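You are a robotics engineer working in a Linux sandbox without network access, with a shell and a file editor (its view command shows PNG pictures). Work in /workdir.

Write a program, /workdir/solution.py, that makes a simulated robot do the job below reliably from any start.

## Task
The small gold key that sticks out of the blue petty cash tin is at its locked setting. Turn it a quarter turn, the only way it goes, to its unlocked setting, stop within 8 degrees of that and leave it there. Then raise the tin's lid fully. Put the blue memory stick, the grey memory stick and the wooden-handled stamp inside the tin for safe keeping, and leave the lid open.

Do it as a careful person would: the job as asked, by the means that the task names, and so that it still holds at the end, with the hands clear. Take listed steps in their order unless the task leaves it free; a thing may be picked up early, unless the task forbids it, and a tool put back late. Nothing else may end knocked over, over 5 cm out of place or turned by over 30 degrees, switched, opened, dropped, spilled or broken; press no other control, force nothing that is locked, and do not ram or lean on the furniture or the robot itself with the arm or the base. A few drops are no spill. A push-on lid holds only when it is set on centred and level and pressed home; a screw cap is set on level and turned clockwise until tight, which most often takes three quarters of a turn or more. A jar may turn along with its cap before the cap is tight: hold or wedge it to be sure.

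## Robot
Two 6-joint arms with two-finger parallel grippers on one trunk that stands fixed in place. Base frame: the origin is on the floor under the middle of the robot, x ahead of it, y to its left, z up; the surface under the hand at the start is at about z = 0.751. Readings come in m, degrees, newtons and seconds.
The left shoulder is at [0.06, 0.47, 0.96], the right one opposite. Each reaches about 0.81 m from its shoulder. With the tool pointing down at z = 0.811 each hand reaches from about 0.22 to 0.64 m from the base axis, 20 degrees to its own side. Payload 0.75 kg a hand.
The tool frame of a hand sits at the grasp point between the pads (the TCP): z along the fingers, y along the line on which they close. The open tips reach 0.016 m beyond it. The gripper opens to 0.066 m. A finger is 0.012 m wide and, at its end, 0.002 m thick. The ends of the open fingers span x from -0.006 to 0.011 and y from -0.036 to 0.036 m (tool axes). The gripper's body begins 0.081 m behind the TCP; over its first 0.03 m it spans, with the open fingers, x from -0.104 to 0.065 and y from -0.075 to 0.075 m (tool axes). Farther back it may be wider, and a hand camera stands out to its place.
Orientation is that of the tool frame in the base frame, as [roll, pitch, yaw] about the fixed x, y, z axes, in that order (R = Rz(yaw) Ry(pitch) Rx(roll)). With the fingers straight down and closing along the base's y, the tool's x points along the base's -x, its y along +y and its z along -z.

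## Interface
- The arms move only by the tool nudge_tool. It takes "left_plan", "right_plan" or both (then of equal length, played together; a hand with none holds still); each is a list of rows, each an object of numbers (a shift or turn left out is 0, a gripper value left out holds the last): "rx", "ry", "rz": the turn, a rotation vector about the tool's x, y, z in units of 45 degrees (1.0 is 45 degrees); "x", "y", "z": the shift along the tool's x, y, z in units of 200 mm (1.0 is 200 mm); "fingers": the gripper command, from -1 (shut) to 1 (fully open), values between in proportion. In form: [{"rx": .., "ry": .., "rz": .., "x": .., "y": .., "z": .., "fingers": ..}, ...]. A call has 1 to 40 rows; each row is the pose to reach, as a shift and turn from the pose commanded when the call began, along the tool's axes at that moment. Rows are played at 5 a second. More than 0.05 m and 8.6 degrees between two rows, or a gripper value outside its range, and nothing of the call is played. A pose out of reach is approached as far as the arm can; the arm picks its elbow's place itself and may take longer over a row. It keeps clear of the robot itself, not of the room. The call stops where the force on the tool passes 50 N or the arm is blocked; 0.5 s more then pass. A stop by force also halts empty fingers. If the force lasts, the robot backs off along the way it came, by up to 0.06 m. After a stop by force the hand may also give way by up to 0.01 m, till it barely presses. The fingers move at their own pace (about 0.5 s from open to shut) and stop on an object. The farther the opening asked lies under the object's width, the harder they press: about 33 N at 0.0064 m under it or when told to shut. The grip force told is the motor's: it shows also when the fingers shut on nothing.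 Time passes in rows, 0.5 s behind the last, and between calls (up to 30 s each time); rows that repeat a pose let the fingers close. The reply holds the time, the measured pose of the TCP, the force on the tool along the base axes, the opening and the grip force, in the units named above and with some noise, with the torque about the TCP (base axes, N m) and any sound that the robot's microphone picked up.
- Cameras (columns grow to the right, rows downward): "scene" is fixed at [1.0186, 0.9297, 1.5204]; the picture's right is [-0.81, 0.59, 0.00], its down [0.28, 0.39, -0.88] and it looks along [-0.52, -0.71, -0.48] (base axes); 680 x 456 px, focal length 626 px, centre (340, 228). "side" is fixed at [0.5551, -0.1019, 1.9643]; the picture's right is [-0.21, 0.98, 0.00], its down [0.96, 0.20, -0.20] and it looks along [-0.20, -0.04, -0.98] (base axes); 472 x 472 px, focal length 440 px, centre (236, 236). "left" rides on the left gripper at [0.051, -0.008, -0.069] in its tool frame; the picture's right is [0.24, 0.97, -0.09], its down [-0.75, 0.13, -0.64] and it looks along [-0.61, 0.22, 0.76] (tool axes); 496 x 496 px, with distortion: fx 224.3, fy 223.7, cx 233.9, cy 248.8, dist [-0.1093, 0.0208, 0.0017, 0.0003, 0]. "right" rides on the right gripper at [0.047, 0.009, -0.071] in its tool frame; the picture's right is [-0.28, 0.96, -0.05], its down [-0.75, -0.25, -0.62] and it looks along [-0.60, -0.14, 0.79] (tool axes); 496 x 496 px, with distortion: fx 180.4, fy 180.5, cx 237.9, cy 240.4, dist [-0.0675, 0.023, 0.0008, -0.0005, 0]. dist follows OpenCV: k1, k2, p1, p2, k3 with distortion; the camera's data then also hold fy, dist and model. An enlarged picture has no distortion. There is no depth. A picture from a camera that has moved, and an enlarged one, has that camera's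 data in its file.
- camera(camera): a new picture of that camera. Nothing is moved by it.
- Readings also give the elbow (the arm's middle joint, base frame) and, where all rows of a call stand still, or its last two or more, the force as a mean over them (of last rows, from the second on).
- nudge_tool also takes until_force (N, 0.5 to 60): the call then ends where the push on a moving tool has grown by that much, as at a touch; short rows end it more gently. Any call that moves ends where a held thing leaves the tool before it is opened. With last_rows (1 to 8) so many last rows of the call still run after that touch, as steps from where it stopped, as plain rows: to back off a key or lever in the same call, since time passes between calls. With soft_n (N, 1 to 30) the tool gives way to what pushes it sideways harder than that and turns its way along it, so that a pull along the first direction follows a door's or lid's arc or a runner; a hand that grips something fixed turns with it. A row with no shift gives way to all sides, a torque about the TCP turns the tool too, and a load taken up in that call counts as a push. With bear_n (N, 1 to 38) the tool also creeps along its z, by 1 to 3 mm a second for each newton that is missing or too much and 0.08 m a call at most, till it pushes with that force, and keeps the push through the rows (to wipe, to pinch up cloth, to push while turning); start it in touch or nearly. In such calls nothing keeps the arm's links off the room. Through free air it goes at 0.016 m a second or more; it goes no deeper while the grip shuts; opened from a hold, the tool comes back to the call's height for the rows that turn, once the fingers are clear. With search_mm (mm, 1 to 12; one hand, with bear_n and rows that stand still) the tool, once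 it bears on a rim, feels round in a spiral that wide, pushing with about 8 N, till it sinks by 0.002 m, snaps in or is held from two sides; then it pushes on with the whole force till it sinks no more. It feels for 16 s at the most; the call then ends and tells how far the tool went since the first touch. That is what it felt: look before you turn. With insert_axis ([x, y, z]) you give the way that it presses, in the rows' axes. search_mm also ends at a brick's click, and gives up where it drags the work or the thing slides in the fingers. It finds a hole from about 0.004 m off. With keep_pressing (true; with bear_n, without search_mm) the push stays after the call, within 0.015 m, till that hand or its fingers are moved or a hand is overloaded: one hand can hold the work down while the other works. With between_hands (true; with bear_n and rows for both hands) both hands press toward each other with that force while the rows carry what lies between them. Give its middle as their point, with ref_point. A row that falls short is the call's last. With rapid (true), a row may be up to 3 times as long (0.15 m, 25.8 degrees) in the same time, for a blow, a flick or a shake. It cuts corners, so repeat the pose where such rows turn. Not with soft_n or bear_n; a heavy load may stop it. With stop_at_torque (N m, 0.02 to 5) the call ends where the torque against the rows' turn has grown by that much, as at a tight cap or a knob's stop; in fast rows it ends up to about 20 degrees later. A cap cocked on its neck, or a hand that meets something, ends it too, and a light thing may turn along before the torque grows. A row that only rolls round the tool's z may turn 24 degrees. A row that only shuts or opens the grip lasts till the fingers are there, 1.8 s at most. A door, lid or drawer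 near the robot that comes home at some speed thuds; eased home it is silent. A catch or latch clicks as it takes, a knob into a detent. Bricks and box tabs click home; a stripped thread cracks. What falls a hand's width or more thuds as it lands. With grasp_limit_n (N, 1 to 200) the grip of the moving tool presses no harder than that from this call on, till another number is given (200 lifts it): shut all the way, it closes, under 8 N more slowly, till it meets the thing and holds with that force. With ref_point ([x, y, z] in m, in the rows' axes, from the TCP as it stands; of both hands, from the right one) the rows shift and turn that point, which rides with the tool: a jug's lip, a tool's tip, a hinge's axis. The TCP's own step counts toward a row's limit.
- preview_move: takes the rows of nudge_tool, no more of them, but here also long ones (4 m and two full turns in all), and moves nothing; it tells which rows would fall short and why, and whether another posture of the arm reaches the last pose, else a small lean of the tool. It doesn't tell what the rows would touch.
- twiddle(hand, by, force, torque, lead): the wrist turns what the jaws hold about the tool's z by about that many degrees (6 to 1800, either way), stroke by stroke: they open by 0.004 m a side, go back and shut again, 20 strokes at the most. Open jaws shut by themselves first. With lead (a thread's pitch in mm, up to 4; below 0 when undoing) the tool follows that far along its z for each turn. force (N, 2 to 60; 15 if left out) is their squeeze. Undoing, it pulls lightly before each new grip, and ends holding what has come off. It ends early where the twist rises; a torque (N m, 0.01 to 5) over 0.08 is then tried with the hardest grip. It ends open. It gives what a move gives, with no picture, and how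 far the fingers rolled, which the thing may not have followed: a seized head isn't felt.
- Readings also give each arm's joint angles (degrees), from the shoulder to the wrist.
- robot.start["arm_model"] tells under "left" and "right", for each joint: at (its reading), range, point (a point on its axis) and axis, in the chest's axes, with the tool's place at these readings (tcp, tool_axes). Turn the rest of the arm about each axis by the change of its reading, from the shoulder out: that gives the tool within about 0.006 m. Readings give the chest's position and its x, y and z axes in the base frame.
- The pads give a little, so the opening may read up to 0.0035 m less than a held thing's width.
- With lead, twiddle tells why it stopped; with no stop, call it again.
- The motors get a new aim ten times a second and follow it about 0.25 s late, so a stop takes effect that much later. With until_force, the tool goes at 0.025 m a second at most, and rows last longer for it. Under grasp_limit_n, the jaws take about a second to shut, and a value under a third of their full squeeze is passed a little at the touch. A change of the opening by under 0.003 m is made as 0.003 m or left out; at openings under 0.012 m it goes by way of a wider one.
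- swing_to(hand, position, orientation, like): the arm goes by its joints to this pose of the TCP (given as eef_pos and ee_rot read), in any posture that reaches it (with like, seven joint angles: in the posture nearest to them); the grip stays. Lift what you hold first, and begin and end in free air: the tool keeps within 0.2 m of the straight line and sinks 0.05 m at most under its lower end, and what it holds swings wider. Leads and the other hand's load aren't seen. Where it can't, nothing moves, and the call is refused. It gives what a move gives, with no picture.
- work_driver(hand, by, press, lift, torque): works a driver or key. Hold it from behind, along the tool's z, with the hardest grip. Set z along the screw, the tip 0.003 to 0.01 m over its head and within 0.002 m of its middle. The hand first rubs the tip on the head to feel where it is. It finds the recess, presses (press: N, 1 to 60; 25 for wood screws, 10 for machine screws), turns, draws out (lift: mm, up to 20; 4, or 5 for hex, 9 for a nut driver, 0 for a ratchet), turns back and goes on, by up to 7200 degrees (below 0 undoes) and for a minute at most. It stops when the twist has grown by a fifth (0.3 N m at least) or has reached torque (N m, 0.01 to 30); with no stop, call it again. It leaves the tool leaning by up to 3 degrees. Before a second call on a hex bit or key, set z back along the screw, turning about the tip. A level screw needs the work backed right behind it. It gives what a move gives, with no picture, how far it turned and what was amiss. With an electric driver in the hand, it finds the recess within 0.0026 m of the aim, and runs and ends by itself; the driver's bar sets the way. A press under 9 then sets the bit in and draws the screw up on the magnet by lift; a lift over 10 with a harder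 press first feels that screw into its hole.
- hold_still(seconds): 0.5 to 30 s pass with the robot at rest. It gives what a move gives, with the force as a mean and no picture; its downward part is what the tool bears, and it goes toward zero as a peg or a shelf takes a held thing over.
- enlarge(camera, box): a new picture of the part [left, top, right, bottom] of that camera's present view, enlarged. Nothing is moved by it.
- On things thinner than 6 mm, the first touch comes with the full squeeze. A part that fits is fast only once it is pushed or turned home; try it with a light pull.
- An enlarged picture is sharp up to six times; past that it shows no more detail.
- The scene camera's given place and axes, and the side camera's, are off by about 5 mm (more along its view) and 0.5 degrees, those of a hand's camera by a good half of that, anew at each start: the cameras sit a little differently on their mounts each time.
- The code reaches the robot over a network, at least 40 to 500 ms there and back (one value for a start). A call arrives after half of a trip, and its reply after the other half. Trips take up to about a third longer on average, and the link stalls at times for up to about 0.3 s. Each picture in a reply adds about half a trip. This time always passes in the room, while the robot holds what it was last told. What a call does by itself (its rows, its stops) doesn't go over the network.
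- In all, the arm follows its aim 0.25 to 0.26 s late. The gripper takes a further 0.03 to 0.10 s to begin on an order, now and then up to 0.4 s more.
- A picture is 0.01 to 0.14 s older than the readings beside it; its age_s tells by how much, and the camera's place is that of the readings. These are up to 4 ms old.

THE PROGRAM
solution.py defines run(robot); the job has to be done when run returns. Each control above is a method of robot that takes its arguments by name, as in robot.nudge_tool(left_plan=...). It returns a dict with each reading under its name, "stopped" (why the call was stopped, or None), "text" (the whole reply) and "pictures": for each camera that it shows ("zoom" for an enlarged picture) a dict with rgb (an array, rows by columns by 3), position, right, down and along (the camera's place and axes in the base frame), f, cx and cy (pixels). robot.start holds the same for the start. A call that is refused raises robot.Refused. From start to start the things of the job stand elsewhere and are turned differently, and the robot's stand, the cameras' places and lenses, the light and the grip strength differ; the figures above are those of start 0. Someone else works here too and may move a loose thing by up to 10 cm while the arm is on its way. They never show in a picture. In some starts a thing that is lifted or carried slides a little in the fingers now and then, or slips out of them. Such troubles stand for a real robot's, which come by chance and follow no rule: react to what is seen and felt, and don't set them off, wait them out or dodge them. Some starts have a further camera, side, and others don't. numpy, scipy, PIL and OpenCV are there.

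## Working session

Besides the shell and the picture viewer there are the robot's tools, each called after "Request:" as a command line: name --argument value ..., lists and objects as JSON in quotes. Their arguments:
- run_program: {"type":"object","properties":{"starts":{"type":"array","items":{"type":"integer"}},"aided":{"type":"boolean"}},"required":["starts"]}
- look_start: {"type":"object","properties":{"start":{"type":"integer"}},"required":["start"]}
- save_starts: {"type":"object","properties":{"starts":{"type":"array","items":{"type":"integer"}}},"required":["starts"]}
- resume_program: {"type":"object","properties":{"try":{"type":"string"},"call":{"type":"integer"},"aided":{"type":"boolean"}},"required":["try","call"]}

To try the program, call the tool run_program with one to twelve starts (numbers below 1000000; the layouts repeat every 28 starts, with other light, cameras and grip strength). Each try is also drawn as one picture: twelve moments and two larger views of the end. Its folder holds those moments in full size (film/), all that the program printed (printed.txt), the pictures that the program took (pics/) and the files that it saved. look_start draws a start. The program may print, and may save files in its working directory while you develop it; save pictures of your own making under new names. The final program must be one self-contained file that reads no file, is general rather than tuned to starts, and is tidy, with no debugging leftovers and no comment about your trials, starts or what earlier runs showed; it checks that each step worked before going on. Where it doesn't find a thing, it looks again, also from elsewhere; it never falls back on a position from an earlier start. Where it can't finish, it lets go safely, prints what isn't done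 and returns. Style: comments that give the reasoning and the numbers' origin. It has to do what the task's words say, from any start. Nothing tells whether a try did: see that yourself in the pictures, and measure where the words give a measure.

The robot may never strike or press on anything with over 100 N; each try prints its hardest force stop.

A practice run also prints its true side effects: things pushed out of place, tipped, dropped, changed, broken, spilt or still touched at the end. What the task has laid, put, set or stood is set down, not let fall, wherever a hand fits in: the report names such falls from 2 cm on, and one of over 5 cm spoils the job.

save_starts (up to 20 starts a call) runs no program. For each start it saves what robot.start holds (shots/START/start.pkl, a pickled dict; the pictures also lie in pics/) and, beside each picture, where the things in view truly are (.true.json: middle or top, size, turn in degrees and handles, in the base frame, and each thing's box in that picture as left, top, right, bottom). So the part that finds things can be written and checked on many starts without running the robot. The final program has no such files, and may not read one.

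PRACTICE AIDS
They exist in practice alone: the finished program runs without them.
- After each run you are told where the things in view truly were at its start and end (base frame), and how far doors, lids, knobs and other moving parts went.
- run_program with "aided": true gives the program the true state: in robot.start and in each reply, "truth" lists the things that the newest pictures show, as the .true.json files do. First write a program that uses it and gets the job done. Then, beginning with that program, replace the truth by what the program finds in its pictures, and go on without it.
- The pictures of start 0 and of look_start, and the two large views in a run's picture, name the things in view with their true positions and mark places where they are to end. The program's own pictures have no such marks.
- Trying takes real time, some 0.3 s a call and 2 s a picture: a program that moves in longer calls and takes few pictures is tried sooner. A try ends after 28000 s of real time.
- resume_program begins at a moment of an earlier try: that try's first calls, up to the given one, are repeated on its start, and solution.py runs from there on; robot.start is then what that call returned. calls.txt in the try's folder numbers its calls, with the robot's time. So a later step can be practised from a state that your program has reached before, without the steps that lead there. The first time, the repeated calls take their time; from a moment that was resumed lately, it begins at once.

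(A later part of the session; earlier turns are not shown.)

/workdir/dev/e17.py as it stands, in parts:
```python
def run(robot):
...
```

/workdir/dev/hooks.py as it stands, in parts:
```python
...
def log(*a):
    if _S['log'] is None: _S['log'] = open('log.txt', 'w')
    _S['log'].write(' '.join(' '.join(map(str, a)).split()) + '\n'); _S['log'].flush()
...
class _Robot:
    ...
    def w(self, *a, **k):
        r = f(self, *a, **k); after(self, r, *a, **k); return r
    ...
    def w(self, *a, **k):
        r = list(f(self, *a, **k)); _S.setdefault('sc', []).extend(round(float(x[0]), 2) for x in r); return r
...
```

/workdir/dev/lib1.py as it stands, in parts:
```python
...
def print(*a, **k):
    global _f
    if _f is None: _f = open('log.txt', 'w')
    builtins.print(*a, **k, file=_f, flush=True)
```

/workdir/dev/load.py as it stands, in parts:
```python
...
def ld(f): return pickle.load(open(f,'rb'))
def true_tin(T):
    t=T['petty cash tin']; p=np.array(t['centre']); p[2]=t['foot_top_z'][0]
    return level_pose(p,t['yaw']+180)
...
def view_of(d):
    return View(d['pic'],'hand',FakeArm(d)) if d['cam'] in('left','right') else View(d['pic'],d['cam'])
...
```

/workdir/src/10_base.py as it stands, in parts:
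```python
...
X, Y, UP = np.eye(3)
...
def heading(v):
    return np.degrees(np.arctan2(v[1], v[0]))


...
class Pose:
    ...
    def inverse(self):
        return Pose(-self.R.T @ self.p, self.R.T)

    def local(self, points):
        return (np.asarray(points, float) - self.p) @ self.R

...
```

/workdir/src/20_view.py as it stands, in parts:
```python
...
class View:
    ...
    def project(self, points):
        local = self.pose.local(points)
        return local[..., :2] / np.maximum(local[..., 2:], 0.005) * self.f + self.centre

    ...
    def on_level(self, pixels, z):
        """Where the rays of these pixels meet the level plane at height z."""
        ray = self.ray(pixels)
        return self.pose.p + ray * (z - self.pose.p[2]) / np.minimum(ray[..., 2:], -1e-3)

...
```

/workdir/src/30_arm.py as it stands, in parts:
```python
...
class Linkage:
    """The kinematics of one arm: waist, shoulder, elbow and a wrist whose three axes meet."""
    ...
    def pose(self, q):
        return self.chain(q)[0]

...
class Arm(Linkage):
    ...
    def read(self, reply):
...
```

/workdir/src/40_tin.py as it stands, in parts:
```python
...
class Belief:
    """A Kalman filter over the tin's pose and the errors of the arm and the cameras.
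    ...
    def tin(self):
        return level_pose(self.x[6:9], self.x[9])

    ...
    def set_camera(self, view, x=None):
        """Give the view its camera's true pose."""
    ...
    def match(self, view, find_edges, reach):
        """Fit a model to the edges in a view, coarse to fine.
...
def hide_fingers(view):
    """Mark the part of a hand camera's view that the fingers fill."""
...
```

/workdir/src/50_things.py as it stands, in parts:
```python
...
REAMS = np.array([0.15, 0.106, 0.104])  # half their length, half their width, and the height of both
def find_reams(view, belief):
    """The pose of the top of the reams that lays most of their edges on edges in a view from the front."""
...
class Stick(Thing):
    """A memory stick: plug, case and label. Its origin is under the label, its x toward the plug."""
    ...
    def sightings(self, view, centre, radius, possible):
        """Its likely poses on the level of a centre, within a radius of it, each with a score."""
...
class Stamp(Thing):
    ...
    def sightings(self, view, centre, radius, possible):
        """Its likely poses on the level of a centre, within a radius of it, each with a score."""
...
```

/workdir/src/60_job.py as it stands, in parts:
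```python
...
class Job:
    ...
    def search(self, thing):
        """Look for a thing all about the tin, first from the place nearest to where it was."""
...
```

```bash
cd /workdir && ls runs/042_start61/film; grep -E "touch_down" runs/042_start61/log.txt | cut -c1-125 | sed -n '8,16p'; python - <<'EOF'
import pickle,numpy as np,cv2,glob
ims=[cv2.resize(np.array(pickle.load(open(f'runs/042_start61/v{n}.pkl','rb'))['pic']['rgb'],np.uint8)[...,::-1],(450,450)) for n in (12,19)]
for f in sorted(glob.glob('runs/042_start61/film/*'))[7:8]:
    i=cv2.imread(f); ims.append(cv2.resize(i,(671,450)))
cv2.imwrite('/tmp/s.png',np.hstack(ims))
EOF
```

```text
00_0s.png
01_18s.png
02_34s.png
03_45s.png
04_64s.png
05_84s.png
06_100s.png
07_125s.png
08_150s.png
09_168s.png
10_201s.png
11_236s.png
c86 t117 play touch_down<pick_up n=2 p=[0.683 0.245 0.78 ] err=[ 4.9 1.6 11.1] 1.1d q=[ 22. 58. 54. -14. 38. 26.] F=[-23. 12.
c99 t134 play touch_down<pick_up n=2 p=[0.685 0.246 0.779] err=[4.7 0.4 8. ] 1.3d q=[22. 62. 46. -9. 47. 20.] F=[-7. 5. 8.] w
c111 t151 play touch_down<pick_up n=2 p=[0.684 0.246 0.778] err=[ 3. -0. 7.7] 1.0d q=[22. 62. 46. -9. 47. 21.] F=[-7. 4. 9.] 
c123 t168 play touch_down<pick_up n=2 p=[0.683 0.246 0.779] err=[ 2.2 -0.2 8. ] 0.6d q=[22. 62. 46. -9. 48. 21.] F=[-23. 10. 
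c136 t185 play touch_down<pick_up n=2 p=[0.685 0.245 0.779] err=[4.5 0.4 8.7] 1.2d q=[22. 62. 45. -9. 48. 21.] F=[-13. 7. 9.]
c155 t212 play touch_down<set_down n=2 p=[0.438 0.085 0.918] err=[-0.1 0.5 -0.1] 0.3d q=[46. 24. 88. -3. 43. 7.] F=[ 1. -2. 5
c156 t213 play touch_down<set_down n=1 p=[0.44 0.083 0.917] err=[ 1.1 -0.7 1.6] 0.2d q=[46. 24. 87. -3. 43. 7.] F=[-10. 12. -
c157 t214 play touch_down<set_down n=1 p=[0.441 0.082 0.916] err=[ 2.4 -1.6 4.1] 0.9d q=[46. 24. 88. -3. 42. 7.] F=[ 6. -5. 1
```

View /tmp/s.png

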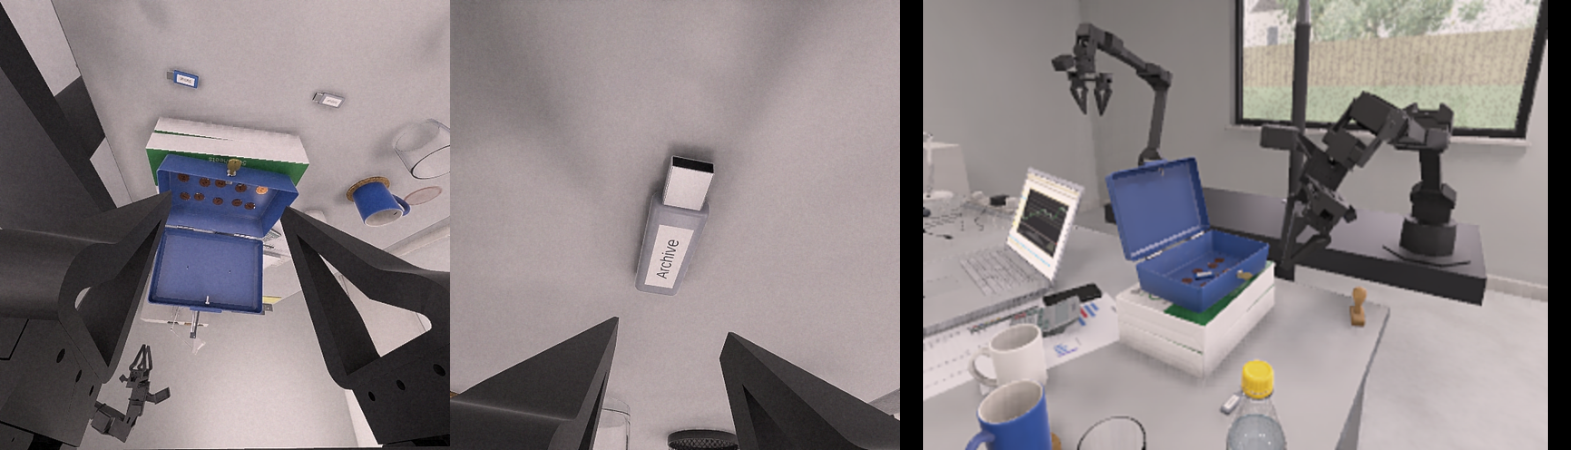

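```bash
cd /workdir && sed -n '46,220p' src/50_things.py; grep -o "dq \[[^]]*\]" runs/042_start61/log.txt | sed -n '6p;12p;16p;17p;18p'
```

```text
    @property
    def level(self):
        """The height of what it rests on."""
        return self.pose(self.corners)[:, 2].min()

    def boxes(self):
        return [(self.pose, part.min(0), part.max(0)) for part in self.PARTS] if self.pose else []

    @staticmethod
    def polish(score, pose):
        """Shift and turn a pose on its level to where it scores best; gives score and pose."""
        def moved(x):
            return Pose(pose.p + [x[0] / 1000, x[1] / 1000, 0], rot(UP, 2 * x[2]) @ pose.R)
        best = minimize(lambda x: -score(moved(x)), np.zeros(3), method="Nelder-Mead",
                        options={"initial_simplex": 3 * np.eye(4, 3, -1), "xatol": 0.3, "fatol": 1})
        return -best.fun, moved(best.x)


class Stick(Thing):
    """A memory stick: plug, case and label. Its origin is under the label, its x toward the plug."""

    PARTS = [box_corners([0.021, -0.006, 0.002], [0.033, 0.006, 0.006]),
             box_corners([-0.021, -0.0085, 0], [0.021, 0.0085, 0.008]),
             box_corners([-0.0155, -0.0055, 0.008], [0.0155, 0.0055, 0.008])]
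    # What is drawn to match a picture: boxes (half length, half width, foot, top) and their regions.
    # The plug mirrors the room and may be at either end, so both ends are left out, as are the letters.
    LEFT_OUT, GROUND, SHADOW, SIDES, CASE, LABEL = range(6)
    DRAWING = [box_corners([-x, -y, foot], [x, y, top]) for x, y, foot, top in [
        (0.036, 0.02, 0, 0.008), (0.025, 0.013, 0, 0), (0.021, 0.0085, 0, 0.008), (0.038, 0.0075, 0, 0.007),
        (0.021, 0.0085, 0.008, 0.008), (0.0155, 0.0057, 0.008, 0.008), (0.012, 0.0035, 0.008, 0.008)]]
    REGIONS = np.array([LEFT_OUT, GROUND, SHADOW, SIDES, LEFT_OUT, CASE, LABEL, LEFT_OUT])
    SPARE = 0.016                  # how much wider than it the fingers open
    TILTS = (0, 12, -12, 24, 36)   # it may be set down on one end first

    def __init__(self, name, is_blue):
        super().__init__(name)
        self.is_blue = is_blue

    def grips(self):
        """Ways to hold it, as (cost, point, heading of the fingers' travel, width, sideways leans).

        A sideways lean lifts one fingertip, which must still get hold of the 8 mm thick case.
        Where there is no room to hold it across, it just fits between the fingers end to end.
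        """
        along = heading(self.pose.R[:, 0])
        return ([((off / 7) ** 2, self.pose([0.002, 0, 0.004]), along + side + off, 0.018, (0, 6, -6, 12, -12))
                 for side in (90, -90) for off in (0, 7, -7, 14, -14)]
                + [(12, self.middle(), along + side, 0.054, (0,)) for side in (0, 180)])

    def hold(self, pose):
        return pose.p

    def shift(self, before):
        """The move that takes a grasp planned for an earlier sighting to the latest one."""
        R = rot(UP, wrap(heading(self.pose.R[:, 0]) - heading(before.R[:, 0]), 180))
        return Pose(self.pose.p - R @ before.p, R)

    def guesses(self, view, centre, radius, possible):
        """Poses at which a top view of the level shows a framed label, or a plain bar of its size."""
        steps = np.arange(-radius, radius, 0.002)
        places = centre + np.stack(np.meshgrid(steps, steps, [0]), -1)[:, :, 0]
        pixels = view.project(places + UP * self.high[2])
        top = sample(cv2.GaussianBlur(np.log(view.grey + 20), (0, 0), min(0.0007 * view.scale(centre), 3)), pixels)
        around = np.stack(np.meshgrid(*[np.arange(-16, 17) * 0.002] * 2), -1)
        guesses = []
        for inner, outer in [([0.016, 0.006], [0.021, 0.01])] + [([0.023, 0.01], [0.031, 0.018])] * self.tumbled:
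            scores = []
            for yaw in range(0, 180, 10):
                offsets = np.abs(around @ rot(UP, yaw)[:2, :2])
                bar, window = (np.all(offsets < half, -1) / np.all(offsets < half, -1).sum() for half in (inner, outer))
                mean = cv2.filter2D(top, -1, window)
                spread = np.sqrt(cv2.filter2D(top * top, -1, window) - mean ** 2 + 0.04 ** 2)
                scores.append((cv2.filter2D(top, -1, bar) - mean) / spread)
            scores = np.abs(scores) if self.tumbled else np.array(scores)
            best = scores.max(0) * grow(view.shows(pixels), -4) * possible(places)
            peaks = np.argwhere((best == ndimage.maximum_filter(best, 5)) & (best > 0.4))
            guesses += [level_pose(places[i, j], 10 * scores[:, i, j].argmax())
                        for i, j in sorted(peaks, key=lambda at: -best[tuple(at)])[:10]]
        return guesses

    def sightings(self, view, centre, radius, possible):
        """Its likely poses on the level of a centre, within a radius of it, each with a score."""
        for guess in self.guesses(view, centre, radius, possible):
            near = view.closeup(guess.p, 0.055)
            light = np.log(near.grey + 20)
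            light -= shading(light, ~near.hidden)
            channels = np.array([light.ravel(), 1.5 * near.blue.ravel()])

            clear = ~near.hidden & ~grow(near.warm > 0.2, 2)  # of coins and the stamp

            def draw(pose):
                return self.REGIONS[near.paint(*map(pose, self.DRAWING))] * clear

            def explained(pose):
                """The share of the picture's variance that one colour for each region explains."""
                regions = draw(pose).ravel()
                count, squares, *sums = (np.bincount(regions, weights, 6)[1:]
                                         for weights in (None, np.sum(channels ** 2, 0), *channels))
                plain = np.sum(np.sum(sums, 1) ** 2) / (count.sum() + 1e-6)
                return (np.sum(np.square(sums) / (count + 1e-6)) - plain) / (squares.sum() - plain + 1.5)

            def plug_edges(pose):
                tip = near.cover(pose(box_corners([0.028, -0.007, 0.003], [0.035, 0.007, 0.006])))
                return np.sum(np.abs(light - cv2.GaussianBlur(light, (0, 0), 1.5))[tip & clear])

            score, pose = self.polish(explained, guess)
            ground, case, label = (draw(pose) == region for region in (self.GROUND, self.CASE, self.LABEL))
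            if min(ground.sum(), case.sum(), label.sum()) < 20:
                continue
            contrast = light[label].mean() - light[case].mean()
            # From afar the blue case blurs with its white label.
            is_blue = np.median(near.blue[case]) > np.interp(view.scale(pose.p), [600, 1500], [0.075, 0.12])
            self.dbg = score, contrast, np.median(near.blue[case]), light[ground].std(), light[case].std(), light[label].std(), is_blue, view.scale(pose.p)
            if self.is_blue is None or is_blue == self.is_blue and score > 0.3 and 0.17 < contrast < (1.2 if is_blue else 0.65):
                yield (score + min(contrast, 0.3) - min(light[ground].std(), 0.25),
                       max(pose, pose * level_pose(0 * UP, 180), key=plug_edges))


class Stamp(Thing):
    """The stamp's wooden parts: block, neck and knob. Its origin is in the middle of its rubber face."""

    KNOB, KNOB_RADIUS = np.array([0, 0, 0.062]), 0.0155
    PARTS = [box_corners([-0.03, -0.014, 0.004], [0.03, 0.014, 0.017]),
             np.vstack([ring(0.007, 0.017), ring(0.007, 0.037)]),
             np.vstack([ring(0.007, 0.037)] + [ring(0.0155 * np.cos(a), 0.062 + 0.0155 * np.sin(a))
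                                               for a in np.radians([-30, 0, 25, 50, 75])])]
    RESTS = [np.eye(3), rot(X, 90), rot(Y, 108)]  # upright, on its side, and on one end and the knob
    SPARE, TILTS = 0.026, (0, 6)

    def hold(self, pose):
        return pose(self.KNOB)

    def shift(self, before):
        """The move that takes a grasp planned for an earlier sighting to the latest one."""
        return level_pose(self.pose(self.KNOB) - before(self.KNOB), 0)

    def grips(self):
        """Ways to hold it by the knob: from any side if it stands, across the handle if it lies."""
        handle = self.pose.R[:, 2]
        ways = (range(0, 360, 20) if handle[2] > 0.9 else
                [heading(handle) + side + off for side in (90, -90) for off in (0, 15, -15)])
        return [(0, self.pose(self.KNOB), way, 2 * self.KNOB_RADIUS, (0, 12, -12)) for way in ways]

    def sightings(self, view, centre, radius, possible):
        """Its likely poses on the level of a centre, within a radius of it, each with a score."""
        for blob in blobs(grow(view.warm > 0.24, -1) & ~view.hidden, 20)[:12]:
            place = view.on_level(pixels_of(blob).mean(0), centre[2] + 0.025)
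            area = blob.sum() / view.scale(place) ** 2
            if np.abs(place - centre)[:2].max() > radius or not 0.0005 < area < 0.008:
                continue
            near = view.closeup(place, 0.07)
            wood = np.clip((near.warm - 0.14) / 0.14, 0, 1) * ~near.hidden

            def overlap(pose):
                mask = near.cover(*map(pose, self.PARTS)) & ~near.hidden
                return wood[mask].sum() / (mask.sum() + wood[grow(mask, 8) & ~mask].sum() + 100)

            for rest in self.RESTS:
                poses = []
                for yaw in range(0, 360, 20):
                    pose = Pose(place, rot(UP, yaw) @ rest)
                    pose.p[2] += centre[2] - pose(self.corners)[:, 2].min()
                    pose.p[:2] -= pose.R[:2] @ self.KNOB / 2
                    drawn = pixels_of(near.cover(*map(pose, self.PARTS))).mean(0)
                    poses.append(pose.shifted(place - near.on_level(drawn, place[2])))
                score, pose = self.polish(overlap, max(poses, key=overlap))
                if rest is not self.RESTS[0] and not self.tumbled:
                    score -= 0.1
                if score > 0.68 and possible(self.middle(pose)):
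                    yield score, pose


dq [ 0.3 0.6 -0.1 -2.6 0.1 -0.5]
dq [ 0.3 -0. 0.2 -3.1 0. -0.2]
dq [ 0.1 -0.2 0.4 -3.1 0.7 -0.4]
dq [ 0.1 -0.2 0.4 -3.2 0.7 -0.3]
dq [ 0.1 -0.3 0.4 -3.3 0.7 -0.3]
```

```bash
cd /workdir && cat > dev/t_level.py <<'EOF'
exec(open('/workdir/dev/load.py').read())
import re
from multiprocessing import Pool
def one(run):
    L=open(run+'/log.txt').read().split('\n'); o=[]; pics=[]
    for i,l in enumerate(L):
        m=re.search(r'PIC v(\d+) hand glance<pick_up',l)
        if m: n=int(m[1])
        elif ' PIC ' in l: n=None
        m=re.match(r'spot (blue|grey) True \[([^]]*)\] z0 ([\d.]+)',l)
        if m and n: pics.append((n,m[1],np.array(m[2].split(),float),float(m[3])))
        m=re.match(r'grasp \w+ cost \S+ open \S+ \[([^]]*)\]',l)
        if m: gz=float(m[1].split()[2])
        m=re.search(r'grip \(0,\) w=([\d.]+) \S+ p=\[([^]]*)\]',l)
        if m and pics:
            s=f"{run[-9:]} {pics[-1][1]} felt {1000*(float(m[2].split()[2])-gz):.0f}"
            for n,name,p,z in pics[-2:]:
                d=ld(f'{run}/v{n:02d}.pkl'); v=view_of(d); b=Belief(); b.x=d['x']; b.set_camera(v); hide_fingers(v); th=Stick('',name=='blue'); px=v.project(p); sc=[]; ds=np.arange(-12,29,4)
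                for dz in ds:
                    c=v.on_level(px,p[2]+dz/1000)-UP*.004; sc.append(max([x[0] for x in th.sightings(v,c,.05,lambda P:np.linalg.norm(P-c,axis=-1)<.012)],default=0))
                sc=np.array(sc); w=np.maximum(sc-sc.max()+.04,0); s+=f" | best {w@ds/w.sum():.0f} {sc.max():.2f} at0 {sc[3]:.2f}"
            o.append(s); pics=[]
    return '\n'.join(o[:3])
if __name__=='__main__':
    for o in Pool(2).map(one,sorted(sum([glob.glob(f'/workdir/runs/{a}*') for a in sys.argv[1:]],[]))):
        if o: print(o)
EOF
OMP_NUM_THREADS=1 python dev/t_level.py 042 034_start100 029
```

```text
9_start10 blue felt 4 | best -7 1.06 at0 0.96 | best -4 0.97 at0 0.89
9_start10 grey felt 2 | best -10 0.99 at0 0.82 | best -8 0.94 at0 0.71
9_start13 blue felt 3 | best -8 1.01 at0 0.96 | best -6 0.98 at0 0.90
9_start13 grey felt 0 | best -10 0.89 at0 0.79 | best -7 0.86 at0 0.71
9_start17 blue felt 4 | best -9 0.74 at0 0.65 | best -9 0.66 at0 0.61
9_start17 grey felt 0 | best -10 1.00 at0 0.80 | best -8 0.95 at0 0.69
9_start22 blue felt 2 | best -7 1.11 at0 1.07 | best -4 1.09 at0 1.05
9_start22 grey felt 1 | best -9 0.98 at0 0.87 | best -7 0.95 at0 0.82
start1000 blue felt 3 | best -10 1.10 at0 0.94 | best -8 1.06 at0 0.92
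start1000 grey felt 3 | best -10 1.02 at0 0.91 | best -7 0.98 at0 0.84
start1004 blue felt 3 | best -10 1.06 at0 0.98 | best -8 1.05 at0 0.91
start1004 grey felt 2 | best -10 0.96 at0 0.84 | best -10 0.98 at0 0.69
2_start10 blue felt 4 | best -8 1.04 at0 0.93 | best -5 0.98 at0 0.87
2_start10 grey felt 0 | best -10 0.97 at0 0.82 | best -8 0.92 at0 0.75
2_start17 blue felt 3 | best -7 1.03 at0 0.97 | best -4 1.01 at0 0.91
2_start17 grey felt 1 | best -10 1.00 at0 0.87 | best -7 0.90 at0 0.69
2_start61 blue felt 3 | best -7 1.10 at0 1.04 | best -5 1.08 at0 1.01
2_start61 grey felt 16 | best -11 0.91 at0 0.74 | best -9 0.88 at0 0.64
2_start61 grey felt 13 | best -12 0.92 at0 0.73 | best -11 0.88 at0 0.67
2_start74 blue felt 2 | best -7 1.06 at0 1.02 | best -6 0.97 at0 0.87
2_start74 grey felt 3 | best -8 1.00 at0 0.93 | best -5 0.94 at0 0.78
```

```bash
cd /workdir && cat > dev/t_rail.py <<'EOF'
exec(open('/workdir/dev/load.py').read())
import re
for run in sorted(sum([glob.glob(f'/workdir/runs/{a}*') for a in sys.argv[1:]],[])):
    txt=open(run+'/log.txt').read(); L=txt.split('\n'); lk=Linkage(ld('/workdir/shots/0/start.pkl'),'left')
    ns=re.findall(r'PIC v(\d+) hand measure<survey',txt)
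    if not ns or 'touch_down' not in txt: continue
    n=int(ns[0]); d=ld(f'{run}/v{n:02d}.pkl'); v=view_of(d); b=Belief(); b.x=ld(f'{run}/v{n+1:02d}.pkl')['x']; b.set_camera(v); hide_fingers(v); reams=find_reams(v,b)
    lk=Linkage(ld('/workdir/shots/0/start.pkl'),d['cam']); r=true_tin(d['truth'])*b.tin.inverse()*reams
    print(run[-9:],'reams',r.p[:2].round(3),round(heading(r.R[:,0])),[(t['centre'][:2],t['yaw']) for k,t in d['truth'].items() if 'ream' in k],end='')
    M=ld(run+'/moves.pkl'); k=0
    for a,c in zip(M,M[1:]):
        if a['who']=='touch_down<pick_up' and c['who']!=a['who'] and k<3:
            k+=1; h=lk.pose(a['q']); E=h.local(reams(np.linspace([-1,1,0],[1,1,0],300)*REAMS)); E=E[(np.abs(E[:,0])<.025)]
            print(' | edge',(E[[0,-1]]*1000).round().astype(int).tolist() if len(E) else '-',end='')
    print()
EOF
OMP_NUM_THREADS=1 python dev/t_rail.py 042 034_start100 029 022_start12 022_start24 022_start27 022_start46
```

```text
2_start12 reams [0.467 0.284] 40 [([0.466, 0.285], -141.0)] | edge [[-24, 89, -82], [25, 90, -105]] | edge [[25, -80, -96], [2, -78, -88]]
2_start24 reams [ 0.493 -0.045] 1 [([0.494, -0.045], -180.0)] | edge [[-24, 94, -57], [25, 98, -74]] | edge [[25, -91, -98], [-25, -89, -69]]
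2_start27 reams [ 0.508 -0.635] -1 [([0.509, -0.632], 178.0)] | edge [[25, -83, -91], [-25, -82, -82]] | edge [[24, -96, -105], [-25, -98, -82]]
2_start46 reams [ 0.516 -0.463] -4 [([0.516, -0.461], 175.0)] | edge [[-25, 103, -79], [25, 102, -103]] | edge [[24, -89, -89], [-17, -91, -64]]
9_start10 reams [ 0.482 -0.07 ] 0 [([0.482, -0.067], -179.0)] | edge [[-24, 82, -80], [25, 77, -103]] | edge [[25, -103, -97], [-18, -106, -71]]
9_start13 reams [ 0.433 -0.099] 0 [([0.433, -0.098], 178.0)] | edge [[-24, 91, -83], [25, 85, -111]] | edge [[25, -104, -119], [-21, -101, -87]]
9_start17 reams [ 0.536 -0.039] 6 [([0.537, -0.038], -175.0)] | edge - | edge [[24, -117, -114], [-18, -119, -77]]
9_start22 reams [ 0.473 -0.05 ] -4 [([0.472, -0.047], 178.0)] | edge [[-16, -85, -91], [-24, -84, -85]] | edge [[25, -107, -96], [-12, -111, -74]]
start1000 reams [0.53  0.037] 6 [([0.53, 0.04], -173.0)] | edge [[-25, 112, -83], [24, 113, -106]] | edge [[25, -94, -103], [-25, -94, -80]]
start1004 reams [ 0.494 -0.045] 1 [([0.494, -0.045], -180.0)] | edge [[-25, 93, -58], [25, 97, -75]] | edge [[24, -90, -80], [-9, -93, -64]]
2_start10 reams [ 0.482 -0.068] 0 [([0.482, -0.067], 179.0)] | edge [[-25, 83, -81], [25, 80, -104]] | edge [[25, -102, -98], [-18, -106, -72]]
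2_start17 reams [ 0.537 -0.039] 6 [([0.537, -0.038], -175.0)] | edge [[-24, 111, -81], [25, 113, -104]] | edge [[25, -121, -123], [-24, -122, -73]]
2_start61 reams [0.509 0.058] 0 [([0.509, 0.059], 178.0)] | edge [[24, -83, -93], [-24, -76, -80]] | edge [[25, -80, -93], [-23, -75, -64]] | edge [[25, -82, -88], [-17, -76, -67]]
2_start74 reams [ 0.517 -0.464] -4 [([0.516, -0.461], 175.0)] | edge [[-25, 104, -82], [24, 103, -105]] | edge [[25, -144, -132], [-25, -147, -90]]
```

```bash
cd /workdir && wc -l src/*.py
```

```text
  112 src/10_base.py
  131 src/20_view.py
  207 src/30_arm.py
  234 src/40_tin.py
  218 src/50_things.py
  709 src/60_job.py
 1611 total
```

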